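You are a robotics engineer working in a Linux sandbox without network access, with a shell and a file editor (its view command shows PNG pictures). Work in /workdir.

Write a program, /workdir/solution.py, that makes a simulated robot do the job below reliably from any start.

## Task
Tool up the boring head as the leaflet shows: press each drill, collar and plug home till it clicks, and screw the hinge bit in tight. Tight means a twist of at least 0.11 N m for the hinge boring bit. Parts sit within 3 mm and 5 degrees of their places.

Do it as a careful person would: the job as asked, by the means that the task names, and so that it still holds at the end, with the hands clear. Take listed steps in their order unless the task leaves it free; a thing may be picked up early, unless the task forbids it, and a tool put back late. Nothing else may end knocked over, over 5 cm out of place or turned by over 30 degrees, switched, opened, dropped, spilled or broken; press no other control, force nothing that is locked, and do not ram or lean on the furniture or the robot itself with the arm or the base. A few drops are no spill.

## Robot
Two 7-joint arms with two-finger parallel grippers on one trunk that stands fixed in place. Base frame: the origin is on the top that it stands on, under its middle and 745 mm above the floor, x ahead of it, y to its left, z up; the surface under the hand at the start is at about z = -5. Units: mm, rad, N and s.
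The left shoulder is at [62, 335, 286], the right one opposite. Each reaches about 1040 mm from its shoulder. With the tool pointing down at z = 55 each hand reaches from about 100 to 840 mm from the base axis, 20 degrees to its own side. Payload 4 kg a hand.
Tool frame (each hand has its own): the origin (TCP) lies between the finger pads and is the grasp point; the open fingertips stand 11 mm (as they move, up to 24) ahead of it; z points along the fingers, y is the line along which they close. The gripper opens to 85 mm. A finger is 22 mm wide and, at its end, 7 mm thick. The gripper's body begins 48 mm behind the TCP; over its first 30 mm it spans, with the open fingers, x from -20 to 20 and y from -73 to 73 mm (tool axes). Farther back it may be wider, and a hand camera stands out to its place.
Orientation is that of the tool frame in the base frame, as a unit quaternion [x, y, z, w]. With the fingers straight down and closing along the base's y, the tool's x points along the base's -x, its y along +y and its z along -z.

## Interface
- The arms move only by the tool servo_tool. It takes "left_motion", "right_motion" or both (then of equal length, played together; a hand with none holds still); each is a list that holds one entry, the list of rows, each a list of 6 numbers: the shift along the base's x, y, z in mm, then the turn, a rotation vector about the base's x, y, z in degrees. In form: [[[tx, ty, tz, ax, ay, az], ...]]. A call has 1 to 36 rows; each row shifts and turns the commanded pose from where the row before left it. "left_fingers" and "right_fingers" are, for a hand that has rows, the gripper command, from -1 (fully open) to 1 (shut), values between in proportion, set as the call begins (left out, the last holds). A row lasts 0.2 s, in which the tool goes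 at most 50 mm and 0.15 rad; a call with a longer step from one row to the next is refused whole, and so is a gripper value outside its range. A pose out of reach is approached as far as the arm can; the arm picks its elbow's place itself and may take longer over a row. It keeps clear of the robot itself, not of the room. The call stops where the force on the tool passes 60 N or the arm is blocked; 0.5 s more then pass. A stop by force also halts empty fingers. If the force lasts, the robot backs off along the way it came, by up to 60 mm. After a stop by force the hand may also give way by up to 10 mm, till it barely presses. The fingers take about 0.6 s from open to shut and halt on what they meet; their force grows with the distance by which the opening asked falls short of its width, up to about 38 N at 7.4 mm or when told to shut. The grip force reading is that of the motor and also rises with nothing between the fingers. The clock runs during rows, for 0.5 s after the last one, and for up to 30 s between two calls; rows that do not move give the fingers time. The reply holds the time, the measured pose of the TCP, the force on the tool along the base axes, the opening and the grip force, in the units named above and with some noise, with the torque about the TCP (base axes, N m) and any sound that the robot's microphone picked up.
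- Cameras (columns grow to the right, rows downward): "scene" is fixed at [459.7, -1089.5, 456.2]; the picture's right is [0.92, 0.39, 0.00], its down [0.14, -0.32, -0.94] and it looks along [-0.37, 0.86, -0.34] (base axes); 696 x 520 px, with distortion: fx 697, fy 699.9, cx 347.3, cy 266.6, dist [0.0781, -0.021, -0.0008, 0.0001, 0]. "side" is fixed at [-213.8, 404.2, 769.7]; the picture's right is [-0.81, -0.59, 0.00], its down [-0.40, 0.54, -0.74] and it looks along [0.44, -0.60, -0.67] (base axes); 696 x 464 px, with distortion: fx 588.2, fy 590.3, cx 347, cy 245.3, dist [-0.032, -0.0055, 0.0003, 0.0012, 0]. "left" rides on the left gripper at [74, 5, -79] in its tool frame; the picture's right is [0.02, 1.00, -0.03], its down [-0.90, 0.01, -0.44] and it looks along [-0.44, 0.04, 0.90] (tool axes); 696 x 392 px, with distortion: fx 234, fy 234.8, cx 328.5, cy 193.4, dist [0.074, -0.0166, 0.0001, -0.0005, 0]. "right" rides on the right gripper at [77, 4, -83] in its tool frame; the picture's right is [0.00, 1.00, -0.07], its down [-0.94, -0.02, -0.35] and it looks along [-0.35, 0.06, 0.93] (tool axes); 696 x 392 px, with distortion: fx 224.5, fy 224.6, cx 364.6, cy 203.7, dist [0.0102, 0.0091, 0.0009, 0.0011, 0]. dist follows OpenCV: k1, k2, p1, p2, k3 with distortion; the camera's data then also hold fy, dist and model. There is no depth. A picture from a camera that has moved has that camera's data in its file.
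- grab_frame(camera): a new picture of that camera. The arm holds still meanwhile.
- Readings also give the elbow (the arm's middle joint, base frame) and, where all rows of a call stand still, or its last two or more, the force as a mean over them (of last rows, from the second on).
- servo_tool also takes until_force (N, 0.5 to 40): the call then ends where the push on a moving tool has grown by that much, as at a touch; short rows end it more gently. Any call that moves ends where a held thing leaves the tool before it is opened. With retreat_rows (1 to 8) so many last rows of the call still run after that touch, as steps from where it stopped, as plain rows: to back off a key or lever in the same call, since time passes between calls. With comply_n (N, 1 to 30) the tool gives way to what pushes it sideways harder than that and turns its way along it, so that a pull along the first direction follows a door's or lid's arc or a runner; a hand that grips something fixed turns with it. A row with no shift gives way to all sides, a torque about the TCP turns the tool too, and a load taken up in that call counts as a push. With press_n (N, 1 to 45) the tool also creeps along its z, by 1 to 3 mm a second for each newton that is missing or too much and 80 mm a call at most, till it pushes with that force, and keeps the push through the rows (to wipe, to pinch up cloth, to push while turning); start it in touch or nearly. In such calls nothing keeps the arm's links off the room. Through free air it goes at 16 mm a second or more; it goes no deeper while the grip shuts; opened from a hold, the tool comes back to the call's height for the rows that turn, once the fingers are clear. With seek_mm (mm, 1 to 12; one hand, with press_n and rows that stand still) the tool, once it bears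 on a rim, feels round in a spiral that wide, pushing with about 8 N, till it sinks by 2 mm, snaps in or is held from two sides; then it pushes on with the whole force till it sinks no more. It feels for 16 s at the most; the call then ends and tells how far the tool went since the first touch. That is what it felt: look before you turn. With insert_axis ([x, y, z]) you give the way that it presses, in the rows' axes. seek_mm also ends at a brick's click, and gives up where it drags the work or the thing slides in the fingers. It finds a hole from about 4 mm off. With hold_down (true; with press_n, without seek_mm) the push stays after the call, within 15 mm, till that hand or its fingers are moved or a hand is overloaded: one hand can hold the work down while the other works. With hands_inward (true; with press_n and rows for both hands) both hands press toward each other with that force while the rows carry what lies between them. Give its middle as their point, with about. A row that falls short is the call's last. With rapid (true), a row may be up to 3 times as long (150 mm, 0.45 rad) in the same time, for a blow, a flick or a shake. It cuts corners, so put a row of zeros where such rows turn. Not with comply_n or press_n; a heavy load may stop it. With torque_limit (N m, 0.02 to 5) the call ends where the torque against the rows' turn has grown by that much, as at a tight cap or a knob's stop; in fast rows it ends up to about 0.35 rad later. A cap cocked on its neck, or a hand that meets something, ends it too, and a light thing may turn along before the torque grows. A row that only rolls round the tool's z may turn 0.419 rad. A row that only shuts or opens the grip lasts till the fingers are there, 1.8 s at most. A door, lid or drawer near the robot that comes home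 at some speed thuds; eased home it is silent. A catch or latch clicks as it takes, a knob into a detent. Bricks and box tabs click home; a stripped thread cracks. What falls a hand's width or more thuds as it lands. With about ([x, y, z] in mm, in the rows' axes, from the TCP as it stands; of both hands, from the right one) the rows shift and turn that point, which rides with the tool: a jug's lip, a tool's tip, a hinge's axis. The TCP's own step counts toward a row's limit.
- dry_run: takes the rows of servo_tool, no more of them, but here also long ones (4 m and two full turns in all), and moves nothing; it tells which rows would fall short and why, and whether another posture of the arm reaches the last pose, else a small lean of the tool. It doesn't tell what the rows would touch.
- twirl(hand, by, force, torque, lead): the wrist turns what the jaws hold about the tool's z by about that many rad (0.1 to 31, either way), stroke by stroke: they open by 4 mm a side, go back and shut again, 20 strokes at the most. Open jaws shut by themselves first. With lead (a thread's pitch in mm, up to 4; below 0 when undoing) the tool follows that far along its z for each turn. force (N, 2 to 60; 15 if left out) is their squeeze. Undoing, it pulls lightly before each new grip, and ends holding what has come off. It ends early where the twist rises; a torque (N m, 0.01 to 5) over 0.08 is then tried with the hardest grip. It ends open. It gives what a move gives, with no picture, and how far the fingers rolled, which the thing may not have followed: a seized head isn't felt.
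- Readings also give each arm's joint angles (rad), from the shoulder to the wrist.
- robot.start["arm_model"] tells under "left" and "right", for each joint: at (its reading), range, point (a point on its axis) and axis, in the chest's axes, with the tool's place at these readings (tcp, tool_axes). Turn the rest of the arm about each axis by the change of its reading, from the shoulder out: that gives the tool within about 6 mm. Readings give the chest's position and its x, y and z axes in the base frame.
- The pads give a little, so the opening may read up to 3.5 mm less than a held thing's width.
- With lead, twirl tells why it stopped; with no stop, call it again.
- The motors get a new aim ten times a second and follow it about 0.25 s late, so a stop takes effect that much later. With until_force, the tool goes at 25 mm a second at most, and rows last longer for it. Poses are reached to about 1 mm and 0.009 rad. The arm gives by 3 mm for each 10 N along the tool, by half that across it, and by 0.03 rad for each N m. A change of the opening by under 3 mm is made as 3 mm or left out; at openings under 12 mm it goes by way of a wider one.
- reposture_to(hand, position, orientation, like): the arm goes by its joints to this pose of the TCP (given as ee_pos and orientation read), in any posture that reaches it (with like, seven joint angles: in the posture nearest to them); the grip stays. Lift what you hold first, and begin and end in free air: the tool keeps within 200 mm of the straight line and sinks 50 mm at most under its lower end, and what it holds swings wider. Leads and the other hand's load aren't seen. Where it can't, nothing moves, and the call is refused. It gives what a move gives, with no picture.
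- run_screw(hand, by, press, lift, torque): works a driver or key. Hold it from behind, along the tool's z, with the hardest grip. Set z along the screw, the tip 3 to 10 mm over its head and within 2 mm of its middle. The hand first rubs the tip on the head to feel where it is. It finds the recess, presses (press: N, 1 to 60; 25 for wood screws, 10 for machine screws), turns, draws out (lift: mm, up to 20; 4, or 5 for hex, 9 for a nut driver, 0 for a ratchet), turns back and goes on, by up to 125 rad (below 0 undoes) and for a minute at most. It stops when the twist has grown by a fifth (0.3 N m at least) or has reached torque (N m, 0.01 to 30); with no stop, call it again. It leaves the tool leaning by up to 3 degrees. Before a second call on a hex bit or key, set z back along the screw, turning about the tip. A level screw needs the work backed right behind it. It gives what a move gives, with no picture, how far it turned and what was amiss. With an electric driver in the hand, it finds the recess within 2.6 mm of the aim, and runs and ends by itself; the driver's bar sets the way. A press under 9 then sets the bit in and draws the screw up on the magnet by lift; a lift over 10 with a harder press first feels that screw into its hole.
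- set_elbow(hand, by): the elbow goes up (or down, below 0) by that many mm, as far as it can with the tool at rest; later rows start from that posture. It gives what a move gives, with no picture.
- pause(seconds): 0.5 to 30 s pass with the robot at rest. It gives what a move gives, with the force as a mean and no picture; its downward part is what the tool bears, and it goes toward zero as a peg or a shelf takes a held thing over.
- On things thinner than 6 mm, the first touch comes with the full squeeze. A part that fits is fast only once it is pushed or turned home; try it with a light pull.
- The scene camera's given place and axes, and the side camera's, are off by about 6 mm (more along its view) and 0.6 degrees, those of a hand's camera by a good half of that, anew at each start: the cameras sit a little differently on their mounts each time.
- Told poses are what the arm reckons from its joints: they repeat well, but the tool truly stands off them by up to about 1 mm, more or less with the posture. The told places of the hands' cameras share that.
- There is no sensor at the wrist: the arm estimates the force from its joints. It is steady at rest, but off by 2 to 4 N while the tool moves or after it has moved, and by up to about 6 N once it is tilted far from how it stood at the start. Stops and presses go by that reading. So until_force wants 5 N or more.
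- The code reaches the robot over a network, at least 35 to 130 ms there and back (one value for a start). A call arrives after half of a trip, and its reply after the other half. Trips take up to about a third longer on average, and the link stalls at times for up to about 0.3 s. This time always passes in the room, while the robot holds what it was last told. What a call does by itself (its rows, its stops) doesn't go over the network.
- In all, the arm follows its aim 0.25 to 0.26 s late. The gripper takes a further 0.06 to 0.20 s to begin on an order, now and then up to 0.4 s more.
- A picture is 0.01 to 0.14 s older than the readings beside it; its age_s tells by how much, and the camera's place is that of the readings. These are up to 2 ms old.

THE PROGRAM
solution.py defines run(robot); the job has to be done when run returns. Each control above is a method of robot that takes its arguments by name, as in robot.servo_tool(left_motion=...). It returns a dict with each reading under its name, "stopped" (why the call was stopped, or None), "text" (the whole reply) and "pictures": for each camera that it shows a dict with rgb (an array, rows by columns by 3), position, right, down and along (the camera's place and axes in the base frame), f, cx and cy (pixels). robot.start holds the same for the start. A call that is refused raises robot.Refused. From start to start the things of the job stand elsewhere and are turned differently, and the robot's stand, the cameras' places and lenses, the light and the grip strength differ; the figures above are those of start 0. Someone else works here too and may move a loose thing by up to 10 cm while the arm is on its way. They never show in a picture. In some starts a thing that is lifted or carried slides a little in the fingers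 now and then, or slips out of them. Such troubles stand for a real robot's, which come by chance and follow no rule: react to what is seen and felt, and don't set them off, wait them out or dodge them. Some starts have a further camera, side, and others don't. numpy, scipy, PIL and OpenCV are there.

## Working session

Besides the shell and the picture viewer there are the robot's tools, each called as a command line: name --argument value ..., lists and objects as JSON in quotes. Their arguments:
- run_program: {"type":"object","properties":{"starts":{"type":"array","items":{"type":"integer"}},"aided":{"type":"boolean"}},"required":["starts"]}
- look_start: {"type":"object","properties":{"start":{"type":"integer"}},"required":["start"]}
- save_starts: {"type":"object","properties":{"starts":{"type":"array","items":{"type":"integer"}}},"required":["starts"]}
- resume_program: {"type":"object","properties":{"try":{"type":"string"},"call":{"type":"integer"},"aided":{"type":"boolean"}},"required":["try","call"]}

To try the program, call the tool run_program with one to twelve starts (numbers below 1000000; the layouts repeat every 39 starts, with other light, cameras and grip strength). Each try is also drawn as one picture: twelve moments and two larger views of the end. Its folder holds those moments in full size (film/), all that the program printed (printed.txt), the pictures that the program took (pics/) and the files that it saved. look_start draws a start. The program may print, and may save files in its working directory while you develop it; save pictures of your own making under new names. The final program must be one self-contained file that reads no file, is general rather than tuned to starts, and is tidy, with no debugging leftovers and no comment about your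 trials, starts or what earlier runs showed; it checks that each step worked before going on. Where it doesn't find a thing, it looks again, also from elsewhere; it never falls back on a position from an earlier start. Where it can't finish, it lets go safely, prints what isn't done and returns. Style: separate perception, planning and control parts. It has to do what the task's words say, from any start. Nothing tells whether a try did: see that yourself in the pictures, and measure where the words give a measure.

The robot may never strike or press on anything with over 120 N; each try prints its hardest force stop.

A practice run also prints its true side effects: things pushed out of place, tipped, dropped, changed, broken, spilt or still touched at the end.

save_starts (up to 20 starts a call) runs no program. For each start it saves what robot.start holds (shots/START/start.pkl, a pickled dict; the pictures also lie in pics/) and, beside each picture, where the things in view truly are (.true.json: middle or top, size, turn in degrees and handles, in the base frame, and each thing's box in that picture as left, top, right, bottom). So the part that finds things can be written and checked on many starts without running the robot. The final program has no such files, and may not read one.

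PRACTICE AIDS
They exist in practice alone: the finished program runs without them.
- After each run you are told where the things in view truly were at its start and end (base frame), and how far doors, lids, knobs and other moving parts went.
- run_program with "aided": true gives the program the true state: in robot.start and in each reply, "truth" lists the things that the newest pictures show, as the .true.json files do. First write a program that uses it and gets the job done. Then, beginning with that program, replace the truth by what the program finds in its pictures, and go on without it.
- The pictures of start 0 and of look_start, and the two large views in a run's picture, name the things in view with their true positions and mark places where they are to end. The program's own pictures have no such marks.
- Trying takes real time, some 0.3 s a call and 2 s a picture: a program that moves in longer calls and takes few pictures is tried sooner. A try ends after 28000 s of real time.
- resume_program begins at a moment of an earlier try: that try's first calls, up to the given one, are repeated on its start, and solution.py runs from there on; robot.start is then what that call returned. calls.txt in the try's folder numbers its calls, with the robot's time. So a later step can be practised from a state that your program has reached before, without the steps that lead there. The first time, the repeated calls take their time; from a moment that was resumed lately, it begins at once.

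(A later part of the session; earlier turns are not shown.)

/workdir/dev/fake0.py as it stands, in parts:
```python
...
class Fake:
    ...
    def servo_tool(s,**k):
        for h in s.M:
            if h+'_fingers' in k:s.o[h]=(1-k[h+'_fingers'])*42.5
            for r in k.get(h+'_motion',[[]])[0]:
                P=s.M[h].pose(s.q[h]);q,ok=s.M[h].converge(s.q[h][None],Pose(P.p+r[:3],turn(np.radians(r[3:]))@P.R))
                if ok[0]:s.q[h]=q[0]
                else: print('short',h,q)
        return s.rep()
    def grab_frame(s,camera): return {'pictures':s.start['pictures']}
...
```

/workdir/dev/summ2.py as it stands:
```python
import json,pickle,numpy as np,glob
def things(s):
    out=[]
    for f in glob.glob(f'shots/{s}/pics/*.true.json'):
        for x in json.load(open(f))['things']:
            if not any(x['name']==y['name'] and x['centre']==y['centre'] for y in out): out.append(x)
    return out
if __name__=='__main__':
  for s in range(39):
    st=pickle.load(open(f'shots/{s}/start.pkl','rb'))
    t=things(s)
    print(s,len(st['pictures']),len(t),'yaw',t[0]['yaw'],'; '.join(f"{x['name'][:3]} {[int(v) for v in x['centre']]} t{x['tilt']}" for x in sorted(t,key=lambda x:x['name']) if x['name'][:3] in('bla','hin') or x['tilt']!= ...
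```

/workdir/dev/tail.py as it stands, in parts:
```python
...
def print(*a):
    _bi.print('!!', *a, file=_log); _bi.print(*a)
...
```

```bash
cd /workdir; cat src/f_moves.py src/g_control.py
```

```text
@dataclass(eq=False)
class Hold:
    """How a part sits between the fingers: the part in the tool frame and its width there. A "firm"
    hold serves to fit it, a "square" one to turn it over, a "skew" one only to carry it into the open."""
    part: Part
    width: float
    cost: float
    kind: str
    down: tuple = (0.0, 0.0, 1.0)

    def spheres(self):
        """The shut hand and its load."""
        load = [[*self.part.at(z), max(r0, r1)] for z0, z1, r0, r1 in self.part.shape.sections
                for z in np.linspace(z0, z1, int((z1 - z0) / r0) + 4)[1:-1]]
        return hand_spheres(self.width) + [np.array(load)]


def square_hold(part, lean, along, past, cost, kind):
    """The fingers close across the axis and lean against it; their tips are at `along` on the axis
    and `past` beyond it."""
    width = 2 * part.shape.radius
    axis = np.array([np.sin(lean), 0, -np.cos(lean)])
    beyond = np.sign(lean) * np.array([np.cos(lean), 0, np.sin(lean)])
    p = fingertip_reach(width) * UP - along * axis - past * beyond
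    return Hold(replace(part, p=p, axis=axis), width, cost, kind)


def skew_holds(part):
    """Pinches of a lying part between two of its rims or ends."""
    rims = np.array([r * heading(a) + z * UP for a in np.arange(36) * np.pi / 18
                     for z, r in part.shape.corners]) @ axes_about(part.axis).T
    holds = []
    for yaw in np.arctan2(part.axis[1], part.axis[0]) + np.arange(16) * np.pi / 8:
        for pitch in (0, -0.3, 0.3):
            R = pointing_down(yaw, pitch)
            points = rims @ R
            width = np.ptp(points[:, 1])
            touches = np.array([points[y > y.max() - 0.6].mean(axis=0) for y in (points[:, 1], -points[:, 1])])
            slant = angle_between(touches[0] - touches[1], [0, 1, 0])
            for aside, depth in product((0, -5, 5), (6, 3)):
                shift = np.append([aside, 0] - touches.mean(axis=0)[:2], fingertip_reach(width) - depth - touches[:, 2].max())
                if slant < 0.6 and width < 65 and np.abs(touches[:, 0] + shift[0]).max() < 9.5:
                    cost = 2 + 3 * slant + abs(aside) / 6 + (6 - depth) / 3 + abs(pitch)
                    holds.append(Hold(replace(part, p=shift, axis=part.axis @ R), round(width), cost, "skew", tuple(-R[2])))
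    return holds


def holds_for(part):
    """The ways of holding a part that suit how it lies, the best first."""
    low, high, radius, _ = part.shape.sections[part.shape.sections[:, 2].argmax()]
    middle = max((low + high) / 2, 7)
    if part.upright and part.name == "hinge bit":
        return [square_hold(part, lean, middle - 11 * np.cos(lean), 11 * np.sin(abs(lean)), 8 * abs(lean), "firm")
                for lean in np.radians([0, -10, 10, -20, 20, -28, 28])]
    if part.upright:
        return [square_hold(part, lean, (1.8 if part.name == "collar" else 3.5) + 10 * abs(lean), 0, 8 * abs(lean), "firm")
                for lean in np.radians([0, -10, 10, -20, 20])]
    if part.axis[2] < -0.97:
        return [square_hold(part, lean, part.shape.top - 10, past, -past / 4, "square")
                for past in (-3, -6) for lean in np.radians([-135, 135])]
    holds = skew_holds(part)
    for degrees, shallower in product((45, 38, 53, 90, 70, 110, 130), (0, 3)):
        lean = np.radians(degrees)
        past = min(10 * np.sin(lean), radius - 1.8 - 11 * abs(np.cos(lean))) - shallower
        along = middle - (3.5 + 0.8 * max(past, 0)) * np.cos(lean)
        if past > -1.6:
            holds += [square_hold(part, side * lean, along, past, shallower / 3, "square") for side in (-1, 1)]
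    return sorted(holds, key=lambda hold: hold.cost)


def tool_poses(hold, part, forward):
    """The poses of a downward hand that have the held part at this place."""
    def frame(axis, reference):
        side = unit(np.cross(axis, reference))
        return np.column_stack([np.cross(side, axis), side, axis])

    standing = abs(part.axis[2]) > 0.97
    in_hand = frame(hold.part.axis, [1, 0, 0] if abs(hold.part.axis[2]) > 0.999 else hold.down)
    in_room = frame(part.axis, forward if standing else -UP)
    rolls = range(0, 360, 15) if standing else [0] if hold.kind == "skew" else [0, -8, 8, -17, 17, -30, 30, -45, 45]
    turns = in_room @ turn(np.radians(rolls)[:, None] * UP) @ in_hand.T
    return [Pose(part.p - R @ hold.part.p, R) for R in turns if R[2, 2] < -0.55]


@dataclass(eq=False)
class Station:
    """A place to put a part: a "seat" in the head or its "thread", a "hole" in a tray, or a "flat" top.
    The part goes into it by `depth`."""
    part: Part
    kind: str
    depth: float = 0.0


@dataclass
class Reach:
    """A tool pose at a part or station, with the free pose and posture from which it is
    approached in a straight line, and the opening that the fingers have room for. At a thread,
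    `sweep` is how far the hand can turn from there."""
    pose: Pose
    hover: Pose
    posture: np.ndarray
    opening: float
    cost: float
    sweep: float = 0.0


@dataclass
class Move:
    """One hand takes a part and puts it at a station."""
    hand: str
    hold: Hold
    station: Station
    take: Reach
    put: Reach

    @property
    def cost(self):
        return self.hold.cost + self.take.cost + self.put.cost


class Planner:
    """Finds the moves that bring one part to its seat, given each arm's space and posture.
    Grips like the shunned ones are taken only for want of others."""

    def __init__(self, spaces, forward, shunned=()):
        self.spaces, self.forward, self.shunned = spaces, forward, shunned
        self.reach = lru_cache(None)(self._reach)

    @staticmethod
    def _approach(space, hold, part, pose, opening, margin):
        """A free pose from which the hand, with or without the part, gets straight to `pose`."""
        wide, axes = hand_spheres(opening), np.tile(pose.R, (13, 1, 1))
        for way in [UP] + [-pose.R[:, 2]] * bool(not part.upright and pose.R[2, 2] > -0.98):
            line = pose.p + np.arange(12, 157, 12)[:, None] * way
            fingers = space.obstacles.clearance(line, axes, wide[:4] + hand_spheres(hold.width)[:4])
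            body = space.obstacles.clearance(line, axes, wide[4:])
            load = space.obstacles.clearance(line, axes, hold.spheres()[-1:])
            free = np.minimum.reduce([fingers, load, Obstacles(part.solids()).clearance(line, axes, wide)])
            end = 3 + int((np.minimum(free, 18) + 0.3 * np.minimum(body, 18) - 0.1 * np.arange(13))[3:].argmax())
            if np.minimum(fingers, body)[:end + 1].min() > margin and free[end] > 8 and (part.upright or load[1:end].min() > -5):
                return Pose(line[end], pose.R)
        return None

    @staticmethod
    def _sweep(space, part, reach):
        """How far the open hand can go clockwise round the axis of an upright part."""
        q, step = reach.posture[None], np.radians(7.5)
        for angle in np.arange(26) * step:
            pose = reach.pose.turned(turn(-angle * UP), part.p)
            q, good = space.model.converge(q, pose)
            room = min(space.arm_room(q)[0], space.obstacles.clearance(pose.p[None], pose.R[None], hand_spheres(reach.opening))[0])
            if not good[0] or room < 4 or space.model.slack(q)[0] < 0.1 or q[0, 3] < 0.4:
                break
        return angle - step

    def _reach(self, hand, hold, part, drop, margin, turning=False):
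        """The best way for a hand to have the part at its place, or up to `drop` above it."""
        space, near = self.spaces[hand]
        poses = [pose for pose in tool_poses(hold, part, self.forward) if space.model.in_range(pose)]
        if not poses:
            return None
        p, R = np.array([pose.p for pose in poses]), np.array([pose.R for pose in poses])
        room_at, shut = space.obstacles.clearance, hand_spheres(hold.width)
        raised = np.clip(1.5 - room_at(p, R, shut), 0, drop) if drop else np.zeros(len(p))
        p = p + raised[:, None] * UP
        fits = room_at(p, R, shut) > 0.8
        p, R, raised = p[fits], R[fits], raised[fits]
        options = []
        for play in (16, 9) if len(p) else ():
            room = room_at(p + 3.5 * UP, R, hand_spheres(hold.width + play) + shut[:4])
            cost = 6 / np.maximum(room, 0.1) + raised / 3 + (16 - play) / 7 + 2 * (1 + R[:, 2, 2]) + 3 * np.abs(R[:, 2, 1])
            cost += 0.2 * (1 - R[:, :, 0] @ space.model.pose(near).R[:, 0])
            for pose in self.shunned:
                cost += 3 * ((norm(p - pose.p) < 25) & (norm(rotvec_of(R @ pose.R.T)) < 0.6))
            options += [(cost[i], i, hold.width + play) for i in np.flatnonzero(room > margin)]
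        found, done = [], set()
        for cost, i, opening in sorted(options):
            if not turning and (len(found) == 3 or len(done) == 10):
                break
            pose = Pose(p[i], R[i])
            hover = None if i in done else self._approach(space, hold, part, pose, opening, margin)
            if hover:
                done.add(i)
                line = [hover, pose.shifted((hover.p - pose.p) / 2), pose, pose.shifted(-12 * UP)]
                posture, effort = space.posture_for(line, near)
                if posture is not None:
                    found.append(Reach(pose, hover, posture, opening, cost + effort / 2))
        if turning:
            sweeps = [self._sweep(space, part, reach) for reach in found]
            found = [replace(reach, sweep=sweep, cost=reach.cost + 8 / sweep) for reach, sweep in zip(found, sweeps) if sweep > 0.3 * margin]
        return min(found, key=lambda reach: reach.cost, default=None)

    def put(self, hand, hold, station, margin):
        drop = {"hole": station.depth - 5, "flat": 6.0}.get(station.kind, 0.0)
        return self.reach(hand, hold, station.part, drop, margin, station.kind == "thread")

    def transfer(self, part, holds, station, margin):
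        """The best single move from where a part is to a station, or None."""
        moves = []
        for hold in holds:
            if moves and hold.cost > moves[0].hold.cost + 0.9:
                break
            suits = {"firm": True, "square": station.kind in ("hole", "flat"), "skew": not station.part.upright}
            if suits[hold.kind] and tool_poses(hold, station.part, self.forward):
                for hand in self.spaces:
                    take = self.reach(hand, hold, part, 0.0, margin)
                    put = take and self.put(hand, hold, station, margin)
                    if put:
                        moves.append(Move(hand, hold, station, take, put))
        return min(moves, key=lambda m: m.cost, default=None)

    def route(self, part, seat, stands, beds):
        """The moves to the seat: straight there, by way of a stand (where the part is upright),
        or by way of a bed (where it lies better than now) and a stand."""
        holds = lru_cache(None)(holds_for)

        @lru_cache(None)
        def search(part, stops, margin):
            if stops == 0:
                move = self.transfer(part, holds(part), seat, margin)
                return [move] if move else None
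            routes, usable = [], holds(part)
            if stops > 1:
                usable = list(islice((h for h in usable if any(self.reach(hand, h, part, 0.0, margin) for hand in self.spaces)), 6))
            for station in stands if stops == 1 or part.upright else stands + beds:
                move = self.transfer(part, usable, station, margin)
                rest = move and search(station.part, stops - 1, margin)
                if rest:
                    routes.append([move] + rest)
                if len(routes) == 2:
                    break
            return min(routes, key=lambda moves: sum(m.cost for m in moves), default=None)

        for stops, margin in ((0, 3.5), (1, 3.5), (2, 3.5), (0, 1.0), (1, 1.0), (2, 1.0), (3, 1.0)):
            moves = search(part, stops, margin)
            if moves:
                return moves
        raise Setback(f"no way was found to bring the {part.name} to its seat")


def seat_for(name, shape, head, socket):
    """Where a part belongs: in a socket, or, for a collar, on the body of the drill that is in it."""
    if name == "collar":
        return Station(Part(name, shape, head.sockets[socket] + 20 * head.scale * UP, UP), "seat", 43 * head.scale)
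    return Station(Part(name, shape, head.sockets[socket], UP), "thread" if name == "hinge bit" else "seat", -shape.foot)


def way_stations(part, head, trays, holes, furniture, others):
    """The free places where a part can be stood up, and those where it can be laid down, nearest first."""
    def free(places, solids, room):
        places = np.reshape(places, (-1, 3))
        clear = Obstacles(solids).distances(places + 10 * UP).min(axis=0) > room
        return sorted(places[clear], key=lambda p: norm(p - part.p) + norm(p - head.frame.p) / 2)

    if part.name == "collar":
        tops = [tray.frame.world([x, 0, 0]) for tray in trays for x in (-55, 0, 55)]
        stands = [Station(replace(part, p=p, axis=UP), "flat") for p in free(tops, others + head.solids(), 25)]
    else:
        stands = [Station(replace(part, p=p, axis=UP), "hole", -part.shape.foot)
                  for p in free(holes, others + head.solids(), 20)]
    spots = head.frame.world(grid(range(-520, 521, 80), range(-200, 201, 40), -Head.HEIGHT * head.scale))
    standing = [s for s in furniture if s.pose.p[2] > head.bench_z - 50]
    slope, height = part.shape.lying()
    axes = [np.cos(slope) * heading(head.yaw + a) + np.sin(slope) * UP for a in np.arange(8) * np.pi / 4]
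    beds = [Station(replace(part, p=p + height * UP - part.shape.middle * axis, axis=axis), "flat")
            for p in free(spots, others + standing, 60)[::2] for axis in axes]
    return stands, beds


# ======================================================================================
# Control
# ======================================================================================

class Rig:
    """The robot and its latest readings."""

    def __init__(self, robot):
        self.robot = robot
        self.reading = robot.start
        self.sounds = []
        self.arms = {hand: Arm(self, hand) for hand in ("left", "right")}

    def call(self, control, **arguments):
        try:
            reply = getattr(self.robot, control)(**arguments)
        except self.robot.Refused as refusal:
            raise Setback(f"{control} was refused: {refusal}") from None
        if "time_s" in reply:
            self.reading = reply
        if reply.get("heard"):
            self.sounds.append(str(reply["heard"]))
        return reply

    def heard(self, *words):
        return any(word in sound for sound in self.sounds for word in words)

    def other(self, arm):
        return next(a for a in self.arms.values() if a is not arm)


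class Arm:
    """One arm with its gripper and camera. `aim` is the pose that it was last told to take."""

    def __init__(self, rig, hand):
        self.rig, self.hand = rig, hand
        self.model = ArmModel(rig.reading, hand)
        self.aim = self.pose
        self.mount = np.zeros(6)
        self.camera = np.array([80.0, 0.0, -83.0])

    def read(self, name):
        return np.array(self.rig.reading[f"{self.hand}_{name}"], float)

    @property
    def pose(self):
        return Pose(self.read("ee_pos"), Rotation.from_quat(self.read("orientation")).as_matrix())

    @property
    def joints(self):
        return self.read("joint angles")

    @property
    def opening(self):
        return float(self.read("opening"))

    def look(self):
        picture = self.rig.call("grab_frame", camera=self.hand)["pictures"][self.hand]
        return View(picture, self.hand, self.mount, self.pose, self.opening)

    def _rows(self, rows, **options):
        return self.rig.call("servo_tool", **{f"{self.hand}_motion": [np.asarray(rows, float).tolist()]}, **options)

    def rest(self, rows=1, **options):
        return self._rows(np.zeros((rows, 6)), **options)

    def set_opening(self, opening):
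        self.rest(**{f"{self.hand}_fingers": float(np.clip(1 - opening / 42.5, -1, 1))})

    def glide(self, goal, speed=120.0, **options):
        """Moves the aim along a straight line; tells why the arm stopped early, or None."""
        shift, spin = goal.p - self.aim.p, rotvec_of(goal.R @ self.aim.R.T)
        count = int(np.clip(max(norm(shift) / (0.2 * speed), norm(spin) / 0.12), 0, 34)) + 1
        row = np.concatenate([shift, np.degrees(spin)]) / count
        reply = self._rows([row] * count + [np.zeros(6)], **options)
        self.aim = self.pose if reply["stopped"] else goal
        return reply["stopped"]

    def travel(self, path, goal=None):
        """Follows postures; the last one is brought exactly to `goal`, if that is given."""
        for q in path:
            hops = np.linspace(self.joints, q, int(np.abs(q - self.joints)[:6].max() / 0.8) + 2)[1:]
            for k, hop in enumerate(hops):
                exact = goal is not None and q is path[-1] and k == len(hops) - 1
                pose = goal if exact else self.model.pose(hop)
                reply = self.rig.call("reposture_to", hand=self.hand, position=pose.p.tolist(),
                                      orientation=Rotation.from_matrix(pose.R).as_quat().tolist(), like=hop.tolist())
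                self.aim = self.pose if reply["stopped"] else pose
                if reply["stopped"]:
                    raise Setback(f"the {self.hand} arm stopped on its way: {reply['stopped']}")

    @property
    def lift_force(self):
        return float(self.read("force")[2])

    def holds(self, width):
        return -4.0 < self.opening - width < 2.5

    def height_over(self, pose):
        return float(self.pose.p[2] - pose.p[2])

    def ease_off(self):
        """Takes back what the aim has run ahead of the tool in pushing down."""
        self.glide(Pose(np.append(self.aim.p[:2], self.pose.p[2]), self.aim.R))

    def feed(self, seated, depth):
        """Lowers the held part by `depth` into or onto its counterpart, feeling for the way if it
        lands on the rim. Tells whether it went in."""
        self.glide(seated.shifted((depth + 4) * UP), speed=60)
        entered = max(depth - 8, 0)
        for spiral in (3, 6, 0):
            if not self.glide(self.aim.shifted((entered - self.height_over(seated)) * UP), speed=8, until_force=6):
                return True
            if self.height_over(seated) < depth - 4.5:
                return True
            if spiral:
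                self.rest(3, press_n=9, seek_mm=spiral, insert_axis=[0, 0, -1])
                self.aim = self.pose
        return False

    def press_home(self, seated):
        """Pushes straight down, harder and harder, until the part clicks. Tells whether it did."""
        self.rig.sounds.clear()
        self.glide(self.aim.shifted((1.5 - self.height_over(seated)) * UP), speed=25, until_force=12)
        for _ in range(10):
            if self.rig.heard("snap", "click") or self.lift_force > 44:
                break
            self.glide(self.aim.shifted(-3 * UP), speed=10)
        self.ease_off()
        return self.rig.heard("snap", "click")

    def circle(self, about, angle, step=0.14, **options):
        """Turns the hand round an upright axis; tells why it stopped early, or None."""
        count = int(abs(angle) / step) + 1
        rows = [[0, 0, 0, 0, 0, np.degrees(angle) / count]] * count + [[0] * 6]
        reply = self._rows(rows, about=((about - self.aim.p) * [1, 1, 0]).tolist(), **options)
        self.aim = self.pose if reply["stopped"] else self.aim.turned(turn(angle * UP), about)
        return reply["stopped"]
```

```bash
cd /workdir; cat src/h_job.py src/i_fit.py; cat dev/x_sub.py; cat dev/world.py
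```

```text
# ======================================================================================
# The job
# ======================================================================================

# The leaflet's steps: each part with its socket, counted from the end away from the hinge spindle.
STEPS = (("thick black drill", 0), ("thin black drill", 2), ("thin orange drill", 3), ("thin black drill", 4),
         ("thin orange drill", 5), ("thin black drill", 6), ("thick orange drill", 7),
         ("plug", 1), ("plug", 8), ("collar", 0), ("collar", 7), ("hinge bit", 9))


class Bench:
    """What is known of the workplace, and the arms' ways of moving and looking about in it."""

    def __init__(self, rig):
        self.rig = rig
        self.head = self.leaflet = None
        self.shapes = {}
        self.trays, self.holes, self.loose, self.fitted, self.views = [], [], [], [], []

    def furniture(self):
        """The large solids that have been found."""
        solids = robot_solids() + [tray.solid for tray in self.trays]
        if self.head:
            solids += self.head.solids() + room_solids(self.head)
        return solids + (self.leaflet.solids() if self.leaflet else [])

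    def unexplored(self):
        """The room that things not yet found might fill."""
        if not self.head:
            return [Solid.box(BASE, [-900, -1500, -100], [1500, 1200, 295])]
        solids = [] if self.leaflet else [Solid.box(self.head.frame, [-450, 110, -100], [450, 600, 215])]
        return solids + ([] if self.holes else [Solid.box(self.head.frame, [-450, -90, -100], [450, 90, 10])])

    def part_solids(self, without=None):
        return [solid for part in self.loose + self.fitted if part is not without for solid in part.solids()]

    def space(self, arm, hold=None, without=None, ahead=False):
        """An arm's space as it is now or, planning ahead, with the other arm parked."""
        other = self.rig.other(arm)
        solids = self.furniture() + arm_solids(other.model, self.parked(other) if ahead else other.joints)
        groups = hold.spheres() if hold else hand_spheres(round(arm.opening))
        return Space(arm.model, solids, self.unexplored() + self.part_solids(without), groups)

    def go(self, arm, pose, q=None, hold=None):
        self.park(self.rig.other(arm))
        space = self.space(arm, hold)
        if q is None:
            q, _ = space.posture_for([pose], arm.joints)
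        if q is None:
            raise Setback(f"the {arm.hand} arm cannot reach {pose.p.round()}")
        arm.travel(space.path(arm.joints, q), pose)

    def parked(self, arm):
        """The posture of an arm that is folded upright, with its hand away from the other arm."""
        bearing = -1.4 if arm.hand == "right" else self.head.yaw + np.pi / 2 + 0.2
        while arm.hand == "left" and self.head.frame.local(arm.model.shoulder + 270 * heading(bearing))[0] > -620:
            bearing += 0.05
        q = arm.model.signs * [bearing, -0.1, 0, 1.75, 0, 1.5, 0]
        q[6] = np.clip(arm.joints[6], -2.0, 2.0)
        return q

    def park(self, arm):
        if norm(arm.joints - self.parked(arm)) > 0.3:
            arm.travel(self.space(arm).path(arm.joints, self.parked(arm)))

    def look_from(self, arm, pose, q=None):
        self.go(arm, pose, q)
        arm.rest()
        self.views.append(arm.look())
        return self.views[-1]

    def rise(self):
        for arm in self.rig.arms.values():
            for height, inward in ((335, 10), (370, 50)):
                p = arm.aim.p + inward * unit((arm.model.shoulder - arm.aim.p) * [1, 1, 0])
                arm.glide(Pose(np.append(p[:2], max(p[2], height)), arm.aim.R))

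    def locate_head(self):
        arm = self.rig.arms["left"]
        for x, y, yaw in ((290, -170, 0.2), (230, -130, 0.55), (330, -190, 0.0), (230, -200, 0.0), (330, -130, 0.5)):
            view = self.look_from(arm, Pose(np.array([x, y, 335.0]), pointing_down(yaw)))
            self.head = find_head(view, -5.0)
            if self.head:
                return
        raise Setback("the boring head was not found")

    def locate_leaflet(self):
        frame = self.head.frame
        for along in (-90, 70):
            self.look_at(frame.world([along, 230, 20]), 380, frame.R @ [0, -0.6, 0.8])
        self.leaflet = find_leaflet(self.views[-3:], self.head)

    def varied_looks(self, arm, count):
        """Looks at the head from as different sides as the arm can manage."""
        self.park(self.rig.other(arm))
        space = self.space(arm)
        rng = np.random.default_rng(1)
        poses = [sighting_pose(arm.camera, self.head.frame.world([rng.uniform(-110, 110), 0, 0]),
                               pointing_down(rng.uniform(-np.pi, np.pi), rng.uniform(-0.6, 0.3), rng.uniform(-0.45, 0.45)),
                               rng.uniform(165, 230)) for _ in range(250)]
        poses = [p for p, room in zip(poses, space.hand_room(poses)) if room > 25]
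        options = [(p, q) for p in poses for q, _ in [space.posture_for([p], arm.joints)]
                   if q is not None and space.effort(q[None], q)[0] < 0.2 and space.arm_room(q[None])[0] > 20]
        traits = np.array([[*p.R[:, 0], *2 * p.R[:, 2], *p.p / 150] for p, _ in options])
        chosen = [int(np.argmin([norm(q - arm.joints) for _, q in options]))]
        while len(chosen) < count:
            chosen.append(int(norm(traits[:, None] - traits[chosen]).min(axis=1).argmax()))
        chosen = set(chosen)
        while chosen:
            nearest = min(chosen, key=lambda i: norm(options[i][1] - arm.joints))
            chosen.remove(nearest)
            try:
                self.look_from(arm, *options[nearest])
            except Setback as setback:
                print(setback)

    def look_at(self, target, distance, side=UP, arms=None):
        """Takes a picture of a place, from about this distance and as nearly from `side` as can be."""
        sides = [unit(side)] + [unit(heading(a) * np.tan(lean) + UP) for lean in (0.25, 0.55, 0.85)
                                for a in np.arange(8) * np.pi / 4 + lean]
        sides = [s for s in sides if all(solid.entry(target + distance * s, -s) > distance - 25 for solid in self.furniture())]
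        options = []
        for arm in arms or self.rig.arms.values():
            space = self.space(arm, ahead=True)
            poses, costs = [], []
            for s in sides or [UP]:
                for yaw in np.arange(10) * np.pi / 5:
                    axes = swing(pointing_down(yaw) @ SIGHT, -s) @ pointing_down(yaw)
                    for factor in (1.0, 1.25):
                        poses.append(sighting_pose(arm.camera, target, axes, distance * factor))
                        costs.append(4 * angle_between(s, side) + 6 * (factor - 1) + angle_between(axes[:, 2], -UP))
            options += [(cost, arm, space, pose) for cost, pose, room in zip(costs, poses, space.hand_room(poses)) if room > 18]
        plans = []
        for cost, arm, space, pose in sorted(options, key=lambda o: o[0]):
            if len(plans) > 3 and cost + 0.5 > min(p[0] for p in plans):
                break
            q, effort = space.posture_for([pose], arm.joints)
            if q is not None:
                plans.append((cost + effort, arm, pose, q))
        for _, arm, pose, q in sorted(plans, key=lambda p: p[0])[:4]:
            try:
                return self.look_from(arm, pose, q)
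            except Setback as setback:
                print(setback)
        raise Setback(f"no way to look at {target.round()}")

    def look_over(self, spots):
        """Pictures of places given in the head's frame, each with its distance."""
        for u, v, distance in spots:
            try:
                self.look_at(self.head.frame.world([u, v, -80]), distance)
            except Setback as setback:
                print(setback)

    def survey(self):
        """Finds the head, the leaflet, the trays and the parts, and calibrates the hand cameras."""
        self.rise()
        self.locate_head()
        self.locate_leaflet()
        for side, arm in zip((-1, 1), self.rig.arms.values()):
            self.varied_looks(arm, 7)
            self.look_over([(150 * side, 90, 300), (150 * side, -90, 300), (325 * side, 0, 220), (400 * side, 0, 330)])
        self.head, error = calibrate(self.views, self.head, {hand: arm.mount for hand, arm in self.rig.arms.items()})
        dbg('head', self.head.vector(), error)
        self.shapes = {name: Shape(sections, self.head.scale) for name, sections in SECTIONS.items()}
        self.trays = [find_tray(self.views, self.head, side) for side in (-1, 1)]
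        self.recognise(self.views, self.head.frame.p, 640)
        for place in np.vstack([tray.places for tray in self.trays]):
            views = sorted(self.views, key=lambda view: norm(view.pose.p - place))[:5]
            found = [find_hole(view, place, 5.4 * self.head.scale, 2.5) for view in views if view.sees(place[None])[0]]
            if sum(hole is not None for hole in found) > 1 and not self.taken(place) or any(
                    norm(part.p - place) < 3 and part.shape.foot < 0 for part in self.loose):
                self.holes.append(place)
        dbg('holes', len(self.holes), 'missing', self.missing())

    def missing(self):
        names = [name for name, _ in STEPS]
        for part in self.loose + self.fitted:
            if part.name in names:
                names.remove(part.name)
        return names

    def taken(self, place):
        return bool(self.part_solids()) and Obstacles(self.part_solids()).distances(place[None] + 8 * UP).min() < 5

    def recognise(self, views, middle, reach):
        """Notes the parts that the views show within some reach of a place, in holes or lying about."""
        def note(place, shapes, fit):
            solids = self.furniture()
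            patches = patches_at(views, place + 15 * UP, 62, solids + self.part_solids(), 6)
            part = identify(patches, shapes, lambda name, shape: fit(patches, name, shape, place, solids)) if patches else None
            if part and not self.taken(part.centre - 8 * UP):
                dbg('found', part.name, round(part.score, 2), part.centre, part.axis, np.round(part.note, 2))
                self.loose.append(part)

        for place in np.vstack([tray.places for tray in self.trays] + [self.head.sockets]):
            if self.missing() and norm((place - middle)[:2]) < reach and not self.taken(place):
                note(place, {name: shape for name, shape in self.shapes.items() if shape.foot < 0}, find_in_hole)
        u, v, _ = self.head.frame.local(middle)
        area = grid(np.arange(max(u - reach, -635), min(u + reach, 635), 2.5), np.arange(max(v - reach, -325), min(v + reach, 455), 2.5))
        for spot in odd_spots(views, self.head.frame.world(area), self.furniture(), self.part_solids())[:14]:
            if self.missing() and not self.taken(spot):
                kinds = {name.split()[-1] for name in self.missing()}
                note(spot, {name: shape for name, shape in self.shapes.items() if name.split()[-1] in kinds}, find_resting)

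    def search(self, name, last_seen):
        """Looks for a part that is not where it was: close by first, then all over the bench."""
        first = len(self.views)
        if last_seen is not None:
            middle = np.append(last_seen[:2], self.head.bench_z)
            for distance, sides in ((270, ([0.3, 0.2, 1], [-0.3, -0.3, 1])), (230, ([-0.5, 0.4, 1], [0.5, -0.4, 1]))):
                for side in sides:
                    self.look_at(middle, distance, self.head.frame.R @ side)
                self.recognise(self.views[first:], middle, 200)
                if any(part.name == name for part in self.loose):
                    return
        for spots in ([(u, v, 300) for u in (-420, -140, 140, 420) for v in (-120, 110)],
                      [(u, v, 230) for u in (520, 280, 0, -280, -520) for v in (-200, 0, 200)]):
            self.look_over(spots)
            self.recognise(self.views[first:], self.head.frame.p, 640)
            if any(part.name == name for part in self.loose):
                return
        raise Setback(f"no {name} was found")

    def route(self, part, seat, shunned=()):
        spaces = {hand: (self.space(arm, without=part, ahead=True), arm.joints) for hand, arm in self.rig.arms.items()}
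        stations = way_stations(part, self.head, self.trays, self.holes, self.furniture(), self.part_solids(part))
        return Planner(spaces, self.head.frame.R[:, 0], shunned).route(part, seat, *stations)


class Fitter:
    """Carries out the leaflet's steps, one move at a time, and checks each."""

    def __init__(self, bench):
        self.bench, self.rig = bench, bench.rig
        self.last_seen = None
        self.shunned = []

    def fit(self, name, socket):
        """Brings one part of this name to its seat, taking up the work again after setbacks."""
        bench = self.bench
        seat = seat_for(name, bench.shapes[name], bench.head, socket)
        self.last_seen, self.shunned = None, []
        for _ in range(12):
            if not any(part.name == name for part in bench.loose):
                bench.search(name, self.last_seen)
            part = min((p for p in bench.loose if p.name == name), key=lambda p: norm(p.p - seat.part.p) - 1000 * p.upright)
            move = bench.route(part, seat, self.shunned)[0]
            dbg('MOVE', name, socket, move.hand, move.station.kind, move.hold.part.axis, round(move.cost, 1))
            arm = self.rig.arms[move.hand]
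            try:
                self.take(arm, part, move)
                self.put(arm, move)
                if move.station is seat:
                    return
            except Setback as setback:
                print(setback)
        raise Setback(f"the {name} could not be fitted")

    def take(self, arm, part, move):
        bench, reach = self.bench, move.take
        bench.go(arm, reach.hover, reach.posture) if arm.opening < reach.opening else None
        arm.set_opening(reach.opening)
        bench.go(arm, reach.hover, reach.posture)
        way = unit(reach.hover.p - reach.pose.p)
        for pose in (reach.hover, reach.pose.shifted(25 * way)):
            arm.glide(pose)
            found = find_again(arm.look(), part, bench.furniture() + bench.part_solids(part))
            if not found or norm(found.centre - part.centre) > 4 or angle_between(found.axis, part.axis) > 0.2:
                arm.glide(reach.hover)
                bench.loose = [p for p in bench.loose if p is not part] + [found] * bool(found)
                self.last_seen = part.centre
                raise Setback(f"the {part.name} is not where it was")
        grasp = reach.pose.turned(swing(part.axis, found.axis), part.centre).shifted(found.centre - part.centre)
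        arm.glide(grasp.shifted(22 * way))
        blocked = arm.glide(grasp, speed=25, until_force=8) and norm(arm.pose.p - grasp.p) > 2.5
        if not blocked:
            arm.set_opening(0)
        bench.loose.remove(part)
        self.last_seen = part.centre
        if blocked or not arm.holds(move.hold.width):
            self.shunned.append(reach.pose)
            arm.set_opening(reach.opening)
            arm.glide(reach.hover)
            raise Setback(f"the {part.name} could not be gripped")
        arm.glide(grasp.shifted(22 * way), speed=50)
        arm.glide(reach.hover)

    def check_hold(self, arm, hold):
        if not arm.holds(hold.width):
            raise Setback(f"the {hold.part.name} slipped out of the fingers")
        self.last_seen = arm.pose.p

    def put(self, arm, move):
        bench, hold, station, reach = self.bench, move.hold, move.station, move.put
        self.check_hold(arm, hold)
        bench.go(arm, reach.hover, reach.posture, hold)
        arm.glide(reach.pose.shifted(min(station.depth + 25, reach.hover.p[2] - reach.pose.p[2]) * UP))
        self.check_hold(arm, hold)
        held = find_in_hand(arm.look(), hold.part)
        seated = reach.pose
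        raised = seated.world(hold.part.p)[2] - station.part.p[2]
        done = True
        if station.kind == "flat":
            arm.glide(seated.shifted(6 * UP), speed=60)
            arm.glide(seated, speed=10, until_force=5)
        elif station.kind == "hole":
            done = arm.feed(seated, station.depth - raised)
            if done and arm.height_over(seated) > 2:
                arm.glide(arm.aim.shifted((1 - arm.height_over(seated)) * UP), speed=20, until_force=6)
        elif hold.part.name == "hinge bit":
            done = self.screw(arm, seated, station)
        else:
            done = arm.feed(seated, station.depth) and arm.press_home(seated)
        dbg('PUT', done, arm.pose.p - seated.p)
        arm.set_opening(reach.opening)
        arm.glide(arm.aim.shifted(reach.hover.p - reach.pose.p))
        (bench.fitted if station.kind == "seat" else bench.loose).append(station.part)
        find_again(arm.look(), station.part, bench.furniture() + bench.part_solids(station.part))


def run(robot):
    bench = Bench(Rig(robot))
    bench.survey()
    fitter = Fitter(bench)
    for name, socket in STEPS:
        fitter.fit(name, socket)

def screw(self, arm, seated, station, reach=None):
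    arm.glide(seated.shifted((station.depth + 4) * UP), speed=60)
    arm.glide(seated.shifted(-3 * UP), speed=8, until_force=6)
    dbg('touch', arm.height_over(seated))
    _state['verbose'] = True
    for k in range(14):
        start = arm.aim
        stopped = arm.circle(station.part.p, -2.0, press_n=5, insert_axis=[0, 0, -1], torque_limit=0.2)
        dbg('stroke', k, arm.height_over(seated))
        arm.rest(3)
        arm.ease_off()
        if k in (0, 1): arm.look()
        arm.set_opening(45)
        if k in (0, 1): arm.look()
        if stopped: break
        arm.circle(station.part.p, 2.0)
        arm.set_opening(0)
    _state['verbose'] = False
    return True
Fitter.screw = screw
def run(robot):
    bench = Bench(Rig(robot))
    bench.survey()
    fitter = Fitter(bench)
    for k in (0, 1, 7, 9, 11):
        fitter.fit(*STEPS[k])
exec(open('/workdir/dev/lib.py').read())
from summ2 import things
class R0:
    def __init__(s,n): s.start=pickle.load(open(f'shots/{n}/start.pkl','rb'))
def world(n):
    t=things(n)
    if n==10: t.append(dict(name='hinge boring bit',centre=[136,-234,9],yaw=-69,tilt=72))
    D=np.array([x['centre'] for x in t if 'drill' in x['name']]);d0=[x for x in t if 'drill' in x['name']][0];an=np.radians(d0['yaw']);B=turn(UP*an);L=D@B;o=B@((L.max(0)+L.min(0))/2+[2,-5,0]);sc=d0['size'][2]/81
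    H=Head.from_vector([o[0],o[1],d0['foot_top_z'][0]+84*sc,an,sc])
    b=Bench(Rig(R0(n)));b.head=H
    for lf in [x for x in t if 'leaf' in x['name']]:
        a=np.radians(lf['yaw']);c=np.array(lf['centre'])-heading(a+np.pi/2)*lf['size'][1]/2
        b.leaflet=Leaflet.at([c[0],c[1],a,lf['size'][0]/400],H.bench_z)
    if not b.leaflet: b.leaflet=Leaflet.at([*H.frame.world([0,190,0])[:2],H.yaw,1.05],H.bench_z)
    b.shapes={k:Shape(x,sc) for k,x in SECTIONS.items()}
    b.trays=[Tray(Pose(H.frame.world([u,5,-66*sc]),H.frame.R),sc) for u in(-327,323)]
    b.holes=list(b.trays[0].places)+list(b.trays[1].places[:4])
    for x in t:
        if 'leaf' in x['name']: continue
        nm=NAMES.get(x['name'],x['name']);sh=b.shapes[nm];c=np.array(x['centre'],float);tl=np.radians(x['tilt'])
        hd=x['yaw']+180
        if nm=='hinge bit': hd={4:97,28:-118,24:10,21:120}.get(n,hd)
        ax=heading(np.radians(hd))*np.sin(tl)+UP*np.cos(tl)
        if 'drill' in nm: p=min(b.holes,key=lambda h:norm((h-c)[:2]))
        else:
            if x['tilt'] in(0,90,72): c[2]=surface_below(c[None],H.solids()[:1]+room_solids(H)[:1]+[k.solid for k in b.trays])[0][0,2]+(sh.lying()[1] if x['tilt'] else sh.middle)
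            p=c-sh.middle*ax
        b.loose.append(Part(nm,sh,p,ax))
    for h,a in b.rig.arms.items(): b.rig.reading[h+'_joint angles']=b.parked(a)
    return b
def show(b,ms): return '>'.join(f"{m.hand[0]}{'E%.1f'%m.hold.cost if m.hold.kind=='skew' else round(np.degrees(np.arctan2(m.hold.part.axis[0],-m.hold.part.axis[2]))) or ''}"+(f'({m.cost:.0f})' if m.cost>15 else '')+(f'~{np.degrees(m.put.sweep):.0f}' if m.put.sweep else '') for m in ms)
def upto(b,k):
    for name,socket in STEPS[:k+1]:
        seat=seat_for(name,b.shapes[name],b.head,socket);part=min((p for p in b.loose if p.name==name),key=lambda p:norm(p.p-seat.part.p))
        if (name,socket)==STEPS[k]: return part,seat
        b.loose.remove(part);b.fitted.append(seat.part)
def why(b,part,at,holds,hands=('left','right')):
    for hand in hands:
        arm=b.rig.arms[hand];sp=b.space(arm,without=part,ahead=True);out=[]
        for h in holds:
            ps=tool_poses(h,at,b.head.frame.R[:,0])
            if not ps: continue
            nm='E' if abs(h.part.axis[1])>.5 else round(np.degrees(np.arctan2(h.part.axis[0],-h.part.axis[2])))
            ps=[p for p in ps if sp.model.in_range(p)]
            if not ps: out.append(f'{nm}:range');continue
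            P=np.array([p.p for p in ps]);R=np.array([p.R for p in ps]);G=hand_spheres(h.width+9)
            r=np.array([sp.obstacles.clearance(P+3.5*UP,R,[g]) for g in G]);r0=sp.obstacles.clearance(P,R,hand_spheres(h.width));i=r.min(0).argmax();g=r[:,i].argmin()
            so=(sp.obstacles.distances(ps[i].world(G[g][:,:3])+3.5*UP)-G[g][:,3]).min(1).argmin()
            qs=[sp.model.postures(p) for p,x in zip(ps,r.min(0)) if x>1];qs=[q for q in qs if len(q)]
            out.append(f"{nm}:r{r0.max():.0f}/{r[g,i]:.0f}"+(f"(g{g}@{sp.obstacles.p[so].astype(int)})" if r[g,i]<3.5 else '')+(f"arm{max(sp.arm_room(q).max() for q in qs):.0f}" if qs else ''))
        print(hand,' '.join(out))
if __name__=='__main__':
  for n in map(int,sys.argv[1:]):
    b=world(n);out=[];t0=time.time()
    for name,socket in STEPS:
        seat=seat_for(name,b.shapes[name],b.head,socket);part=min((p for p in b.loose if p.name==name),key=lambda p:norm(p.p-seat.part.p));t1=time.time()
        import signal
        def hh(*a): raise Setback('t')
        signal.signal(signal.SIGALRM,hh);signal.alarm(40)
        try:
            if 'drill' in name and os.environ.get('LATE'): raise KeyError
            ms=b.route(part,seat);out.append(show(b,ms))
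            for h,a in b.rig.arms.items(): b.rig.reading[h+'_joint angles']=ms[-1].put.posture if h==ms[-1].hand else b.parked(a)
        except Setback: out.append('FAIL')
        except KeyError: out.append('')
        signal.alarm(0)
        if time.time()-t1>8: out[-1]+=f'[{time.time()-t1:.0f}s]'
        b.loose.remove(part);b.fitted.append(seat.part)
    print(n,f'{time.time()-t0:.0f}s',' '.join(out[:7]),'|',' '.join(out[7:9]),'|',' '.join(out[9:11]),'|',out[11],flush=True)
```

```bash
cd /workdir; cat > solution.py <<'E'
import numpy as np
def run(robot):
    def show(r,tag):
        t=[x for x in r.get('truth',[]) if 'hinge' in x['name']]
        print(tag,round(r['time_s']),r['right_ee_pos'],r['right_force'],r['right_wrist_torque'][2],r['right_opening'],round(r['right_joint angles'][6],2),[(x['centre'],x['yaw']) for x in t])
        print('  ',' | '.join(l for l in r['text'].split('\n') if not l.startswith(('left_','right_','chest','time_s')))[:500])
    show(robot.start,'start')
    for k in range(3):
        r=robot.twirl(hand='right',by=15,torque=0.2,lead=1,force=30)
        show(r,'tw')
        if r['stopped']: break
    r=robot.grab_frame(camera='right'); print([(x['centre'],x['yaw']) for x in r.get('truth',[]) if 'hinge' in x['name']])
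    r=robot.twirl(hand='right',by=3,torque=0.2,lead=1,force=30)
    show(r,'again')
    r=robot.grab_frame(camera='right'); print([(x['centre'],x['yaw']) for x in r.get('truth',[]) if 'hinge' in x['name']])
E
tail -5 runs/011_start23/log.txt | cut -c1-250; ls runs | tail -20
```

```text
# PUT True [ -0.02  -0.53 -23.39]
346 555s/544 servo r motion=[0,0,0,0,0,0,1] fingers=-0.16 -> [293.4, -349.2, 101.9] F [-1.0, -0.8, 0.2] T -0.15 o 49.7 
347 556s/544 servo r motion=[0,0,48,0,0,0,4] -> [293.3, -349.2, 150.2] F [0.7, -1.0, 0.8] T -0.14 o 49.7 
348 LOOK right view 60
# again hinge bit 0.37 [-1.5   1.81  0.  ] 0.0
007_start4
007_start5
008_start1
008_start4
008_start5
009_start5
010_start0
010_start1
010_start10
010_start18
010_start24
010_start28
010_start4
010_start5
011_start23
011_start27
011_start36
012_start36
013_start36
014_start23
```

resume_program --try "011_start23" --call 301 --aided true

```text
start 23: the program ran to its end; ended at 593 s after 5 calls; force stops 0; side effects: the hand isn't clear of head hinge bit; picture: runs/015_start23/film.png
truly, at the start (base frame, mm): thin black drill middle [304.0, -578.0, 40.0], turned -81.0 degrees; thin orange drill middle [186.0, 168.0, 40.0], turned -81.0 degrees; thin black drill middle [255.0, 125.0, 40.0], turned -81.0 degrees; thin orange drill middle [348.0, -465.0, 40.0], turned -81.0 degrees; thin black drill middle [203.0, 64.0, 40.0], turned -81.0 degrees; thick black drill middle [295.0, -526.0, 40.0], turned -81.0 degrees; thick orange drill middle [247.0, 177.0, 40.0], turned -81.0 degrees; countersink collar middle [281.0, -494.0, 28.0], turned -152.0 degrees; countersink collar middle [366.0, -509.0, 28.0], turned -97.0 degrees; blanking plug middle [306.0, 243.0, 4.0], turned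 -4.0 degrees; blanking plug middle [415.0, -500.0, 4.0], turned 104.0 degrees; hinge boring bit middle [99.0, 188.0, 7.0], turned 130.0 degrees; boring head leaflet middle [552.0, -260.0, 136.0], turned -82.0 degrees
truly, at the end (base frame, mm): thin black drill middle [304.0, -578.0, 40.0], turned -81.0 degrees; thin orange drill middle [186.0, 168.0, 40.0], turned -81.0 degrees; thin black drill middle [255.0, 125.0, 40.0], turned -81.0 degrees; thin orange drill middle [348.0, -465.0, 40.0], turned -81.0 degrees; thin black drill middle [257.0, -118.0, 103.0], turned -111.0 degrees; thick black drill middle [248.0, -58.0, 103.0], turned 9.0 degrees; thick orange drill middle [247.0, 177.0, 40.0], turned -81.0 degrees; countersink collar middle [248.0, -58.0, 113.0], turned -136.0 degrees; countersink collar middle [366.0, -509.0, 28.0], turned -97.0 degrees; blanking plug middle [252.0, -88.0, 84.0], turned 145.0 degrees; blanking plug middle [415.0, -500.0, 4.0], turned 104.0 degrees; hinge boring bit middle [293.0, -349.0, 97.0], turned 3.0 degrees; boring head leaflet middle [552.0, -260.0, 136.0], turned -82.0 degrees
start 472 [292.6, -348.5, 130.4] [1.0, -1.6, 1.7] -0.16 33.1 -0.24 [([293.0, -349.0, 102.0], 160.0)]
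   right joints allow a turn about the tool's z of: [4.538, -5.236] | stopped in row 7 (right hand): the force on the tool changed by as much as was asked; the commanded pose now lies on the row's line, as far along as the tool got
tw 538 [293.1, -348.8, 127.0] [-0.6, 0.0, -0.6] -0.18 49.0 -1.81 [([293.0, -349.0, 99.0], 20.0)]
   fingers rolled: 14.992 | strokes: 6
tw 581 [293.5, -348.2, 126.3] [0.6, -1.8, -0.6] -0.17 49.7 -1.37 [([293.0, -349.0, 97.0], 3.0)]
   fingers rolled: 6.458 | strokes: 5 | stopped: the twist at the wrist rose to the torque asked for
[([293.0, -349.0, 97.0], 3.0)]
again 593 [294.3, -347.7, 126.4] [-0.3, -2.8, -0.3] -0.17 49.0 -1.43 [([293.0, -349.0, 97.0], 3.0)]
   fingers rolled: 0.035 | strokes: 2 | stopped: the twist at the wrist rose to the torque asked for
[([293.0, -349.0, 97.0], 3.0)]
```

```bash
cd /workdir; ls runs/015_start23; tail -7 runs/015_start23/calls.txt | cut -c1-200; cat > solution.py <<'E'
import numpy as np
from scipy.spatial.transform import Rotation
def run(robot):
    def yaw(r): 
        R=Rotation.from_quat(r['right_orientation']).as_matrix(); return np.degrees(np.arctan2(R[1,0],R[0,0]))
    def show(r,tag):
        print(tag,round(yaw(r),1),r['right_ee_pos'][2],r['right_force'],r['right_wrist_torque'],r['right_opening'],r.get('heard'),r['stopped'])
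    Z=[[0]*6]
    def truth():
        r=robot.grab_frame(camera='right'); print([(x['centre'],x['yaw']) for x in r.get('truth',[]) if 'hinge' in x['name']])
    r=robot.servo_tool(right_motion=[Z],right_fingers=1)
    for k in range(3): show(robot.servo_tool(right_motion=[Z*5]),'rest5')
    for k in range(3): show(robot.pause(seconds=2),'pause2')
    print(robot.pause(seconds=2)['text'][-900:])
    for k in range(12):
        r=robot.servo_tool(right_motion=[[[0,0,0,0,0,-2.5]]+Z*5]); show(r,k)
        if k%4==3: truth()
E
```

```text
calls.txt
film
film.png
pics
printed.txt
solution.py
300 470.2 s servo_tool
301 472.1 s servo_tool
302 538.4 s twirl
303 580.7 s twirl
304 580.9 s grab_frame
305 593.0 s twirl
306 593.1 s grab_frame
```

resume_program --try "015_start23" --call 303 --aided true

```text
start 23: the program ran to its end; ended at 619 s after 23 calls; force stops 0; side effects: head hinge bit is still touched; picture: runs/016_start23/film.png
truly, at the start (base frame, mm): thin black drill middle [304.0, -578.0, 40.0], turned -81.0 degrees; thin orange drill middle [186.0, 168.0, 40.0], turned -81.0 degrees; thin black drill middle [255.0, 125.0, 40.0], turned -81.0 degrees; thin orange drill middle [348.0, -465.0, 40.0], turned -81.0 degrees; thin black drill middle [203.0, 64.0, 40.0], turned -81.0 degrees; thick black drill middle [295.0, -526.0, 40.0], turned -81.0 degrees; thick orange drill middle [247.0, 177.0, 40.0], turned -81.0 degrees; countersink collar middle [281.0, -494.0, 28.0], turned -152.0 degrees; countersink collar middle [366.0, -509.0, 28.0], turned -97.0 degrees; blanking plug middle [306.0, 243.0, 4.0], turned -4.0 degrees; blanking plug middle [415.0, -500.0, 4.0], turned 104.0 degrees; hinge boring bit middle [99.0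, 188.0, 7.0], turned 130.0 degrees; boring head leaflet middle [552.0, -260.0, 136.0], turned -82.0 degrees
truly, at the end (base frame, mm): thin black drill middle [304.0, -578.0, 40.0], turned -81.0 degrees; thin orange drill middle [186.0, 168.0, 40.0], turned -81.0 degrees; thin black drill middle [255.0, 125.0, 40.0], turned -81.0 degrees; thin orange drill middle [348.0, -465.0, 40.0], turned -81.0 degrees; thin black drill middle [257.0, -118.0, 103.0], turned -111.0 degrees; thick black drill middle [248.0, -58.0, 103.0], turned 9.0 degrees; thick orange drill middle [247.0, 177.0, 40.0], turned -81.0 degrees; countersink collar middle [248.0, -58.0, 113.0], turned -136.0 degrees; countersink collar middle [366.0, -509.0, 28.0], turned -97.0 degrees; blanking plug middle [252.0, -88.0, 84.0], turned 145.0 degrees; blanking plug middle [415.0, -500.0, 4.0], turned 104.0 degrees; hinge boring bit middle [293.0, -349.0, 97.0], turned 1.0 degrees; boring head leaflet middle [552.0, -260.0, 136.0], turned -82.0 degrees
rest5 -125.7 126.4 [0.8, -1.7, 0.0] [0.26, -0.01, -0.18] 32.8 None None
rest5 -125.7 126.4 [0.5, -1.8, 0.0] [0.29, -0.05, -0.17] 32.8 None None
rest5 -125.7 126.4 [0.5, -1.7, 0.0] [0.25, -0.05, -0.17] 32.8 None None
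pause2 -125.7 126.4 [0.5, -1.9, 0.0] [0.27, -0.04, -0.18] 32.8 None None
pause2 -125.8 126.4 [0.5, -1.7, 0.0] [0.26, -0.05, -0.18] 32.8 None None
pause2 -125.8 126.4 [0.6, -1.7, 0.2] [0.27, -0.04, -0.2] 32.8 None None
time_s: 597.5
left_ee_pos: [307.3, 435.9, 369.9]
left_orientation: [-0.701, 0.713, 0.001, -0.004]
left_force: [0.7, 0.1, -0.4]
left_mean force: [0.66, 0.23, -0.44]
left_wrist_torque: [0.04, 0.11, -0.04]
left_opening: 85.3
left_grasp_force: 0.0
left_joint angles: [-0.353, -0.101, 0.052, 1.752, 0.003, 1.497, 1.991]
left_elbow: [18.1, 320.0, 704.0]
right_ee_pos: [293.5, -348.3, 126.4]
right_orientation: [-0.455, 0.89, 0.001, -0.004]
right_force: [0.6, -2.0, 0.2]
right_mean force: [0.57, -1.85, 0.15]
right_wrist_torque: [0.29, -0.04, -0.21]
right_opening: 32.8
right_grasp_force: 56.4
right_joint angles: [1.004, 0.375, 1.393, 2.442, -0.571, 0.721, -1.368]
right_elbow: [154.8, -200.9, 674.8]
chest position: [-0.0, 0.0, 285.9]
chest axes: [[1.0, 0.0, 0.0], [0.0, 1.0, 0.0], [0.0, 0.0, 1.0]]
0 -127.4 126.4 [1.0, -3.2, -0.6] [0.4, -0.03, 0.28] 32.8 None None
1 -129.9 126.4 [1.8, -2.3, 2.0] [0.4, 0.01, 0.36] 32.8 None None
2 -132.4 126.4 [4.3, -0.2, 2.0] [0.19, 0.02, 0.51] 32.4 None None
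3 -134.4 126.4 [0.7, -2.0, 1.1] [0.05, 0.0, 0.85] 32.4 None None
[([293.0, -349.0, 97.0], 1.0)]
4 -136.3 126.4 [1.6, -1.1, 0.8] [0.03, 0.14, 0.97] 32.4 None None
5 -138.5 126.4 [3.2, 1.7, 0.5] [-0.19, -0.11, 1.13] 32.8 None None
6 -141.6 126.4 [0.0, -0.7, 1.5] [-0.16, -0.25, 0.98] 33.1 None None
7 -144.0 126.4 [0.8, -1.1, 2.2] [0.14, -0.15, 0.93] 33.1 None None
[([293.0, -349.0, 97.0], 1.0)]
8 -146.6 126.3 [0.2, -0.9, 2.0] [0.03, 0.0, 0.86] 33.1 None None
9 -149.0 126.3 [2.1, -0.3, 1.4] [-0.11, -0.04, 0.84] 33.1 None None
10 -151.6 126.3 [2.2, 0.2, 0.0] [-0.1, -0.05, 0.56] 33.1 None None
11 -154.5 126.3 [0.4, -0.3, 0.7] [-0.02, -0.03, 0.51] 33.1 None None
[([293.0, -349.0, 97.0], 1.0)]
```

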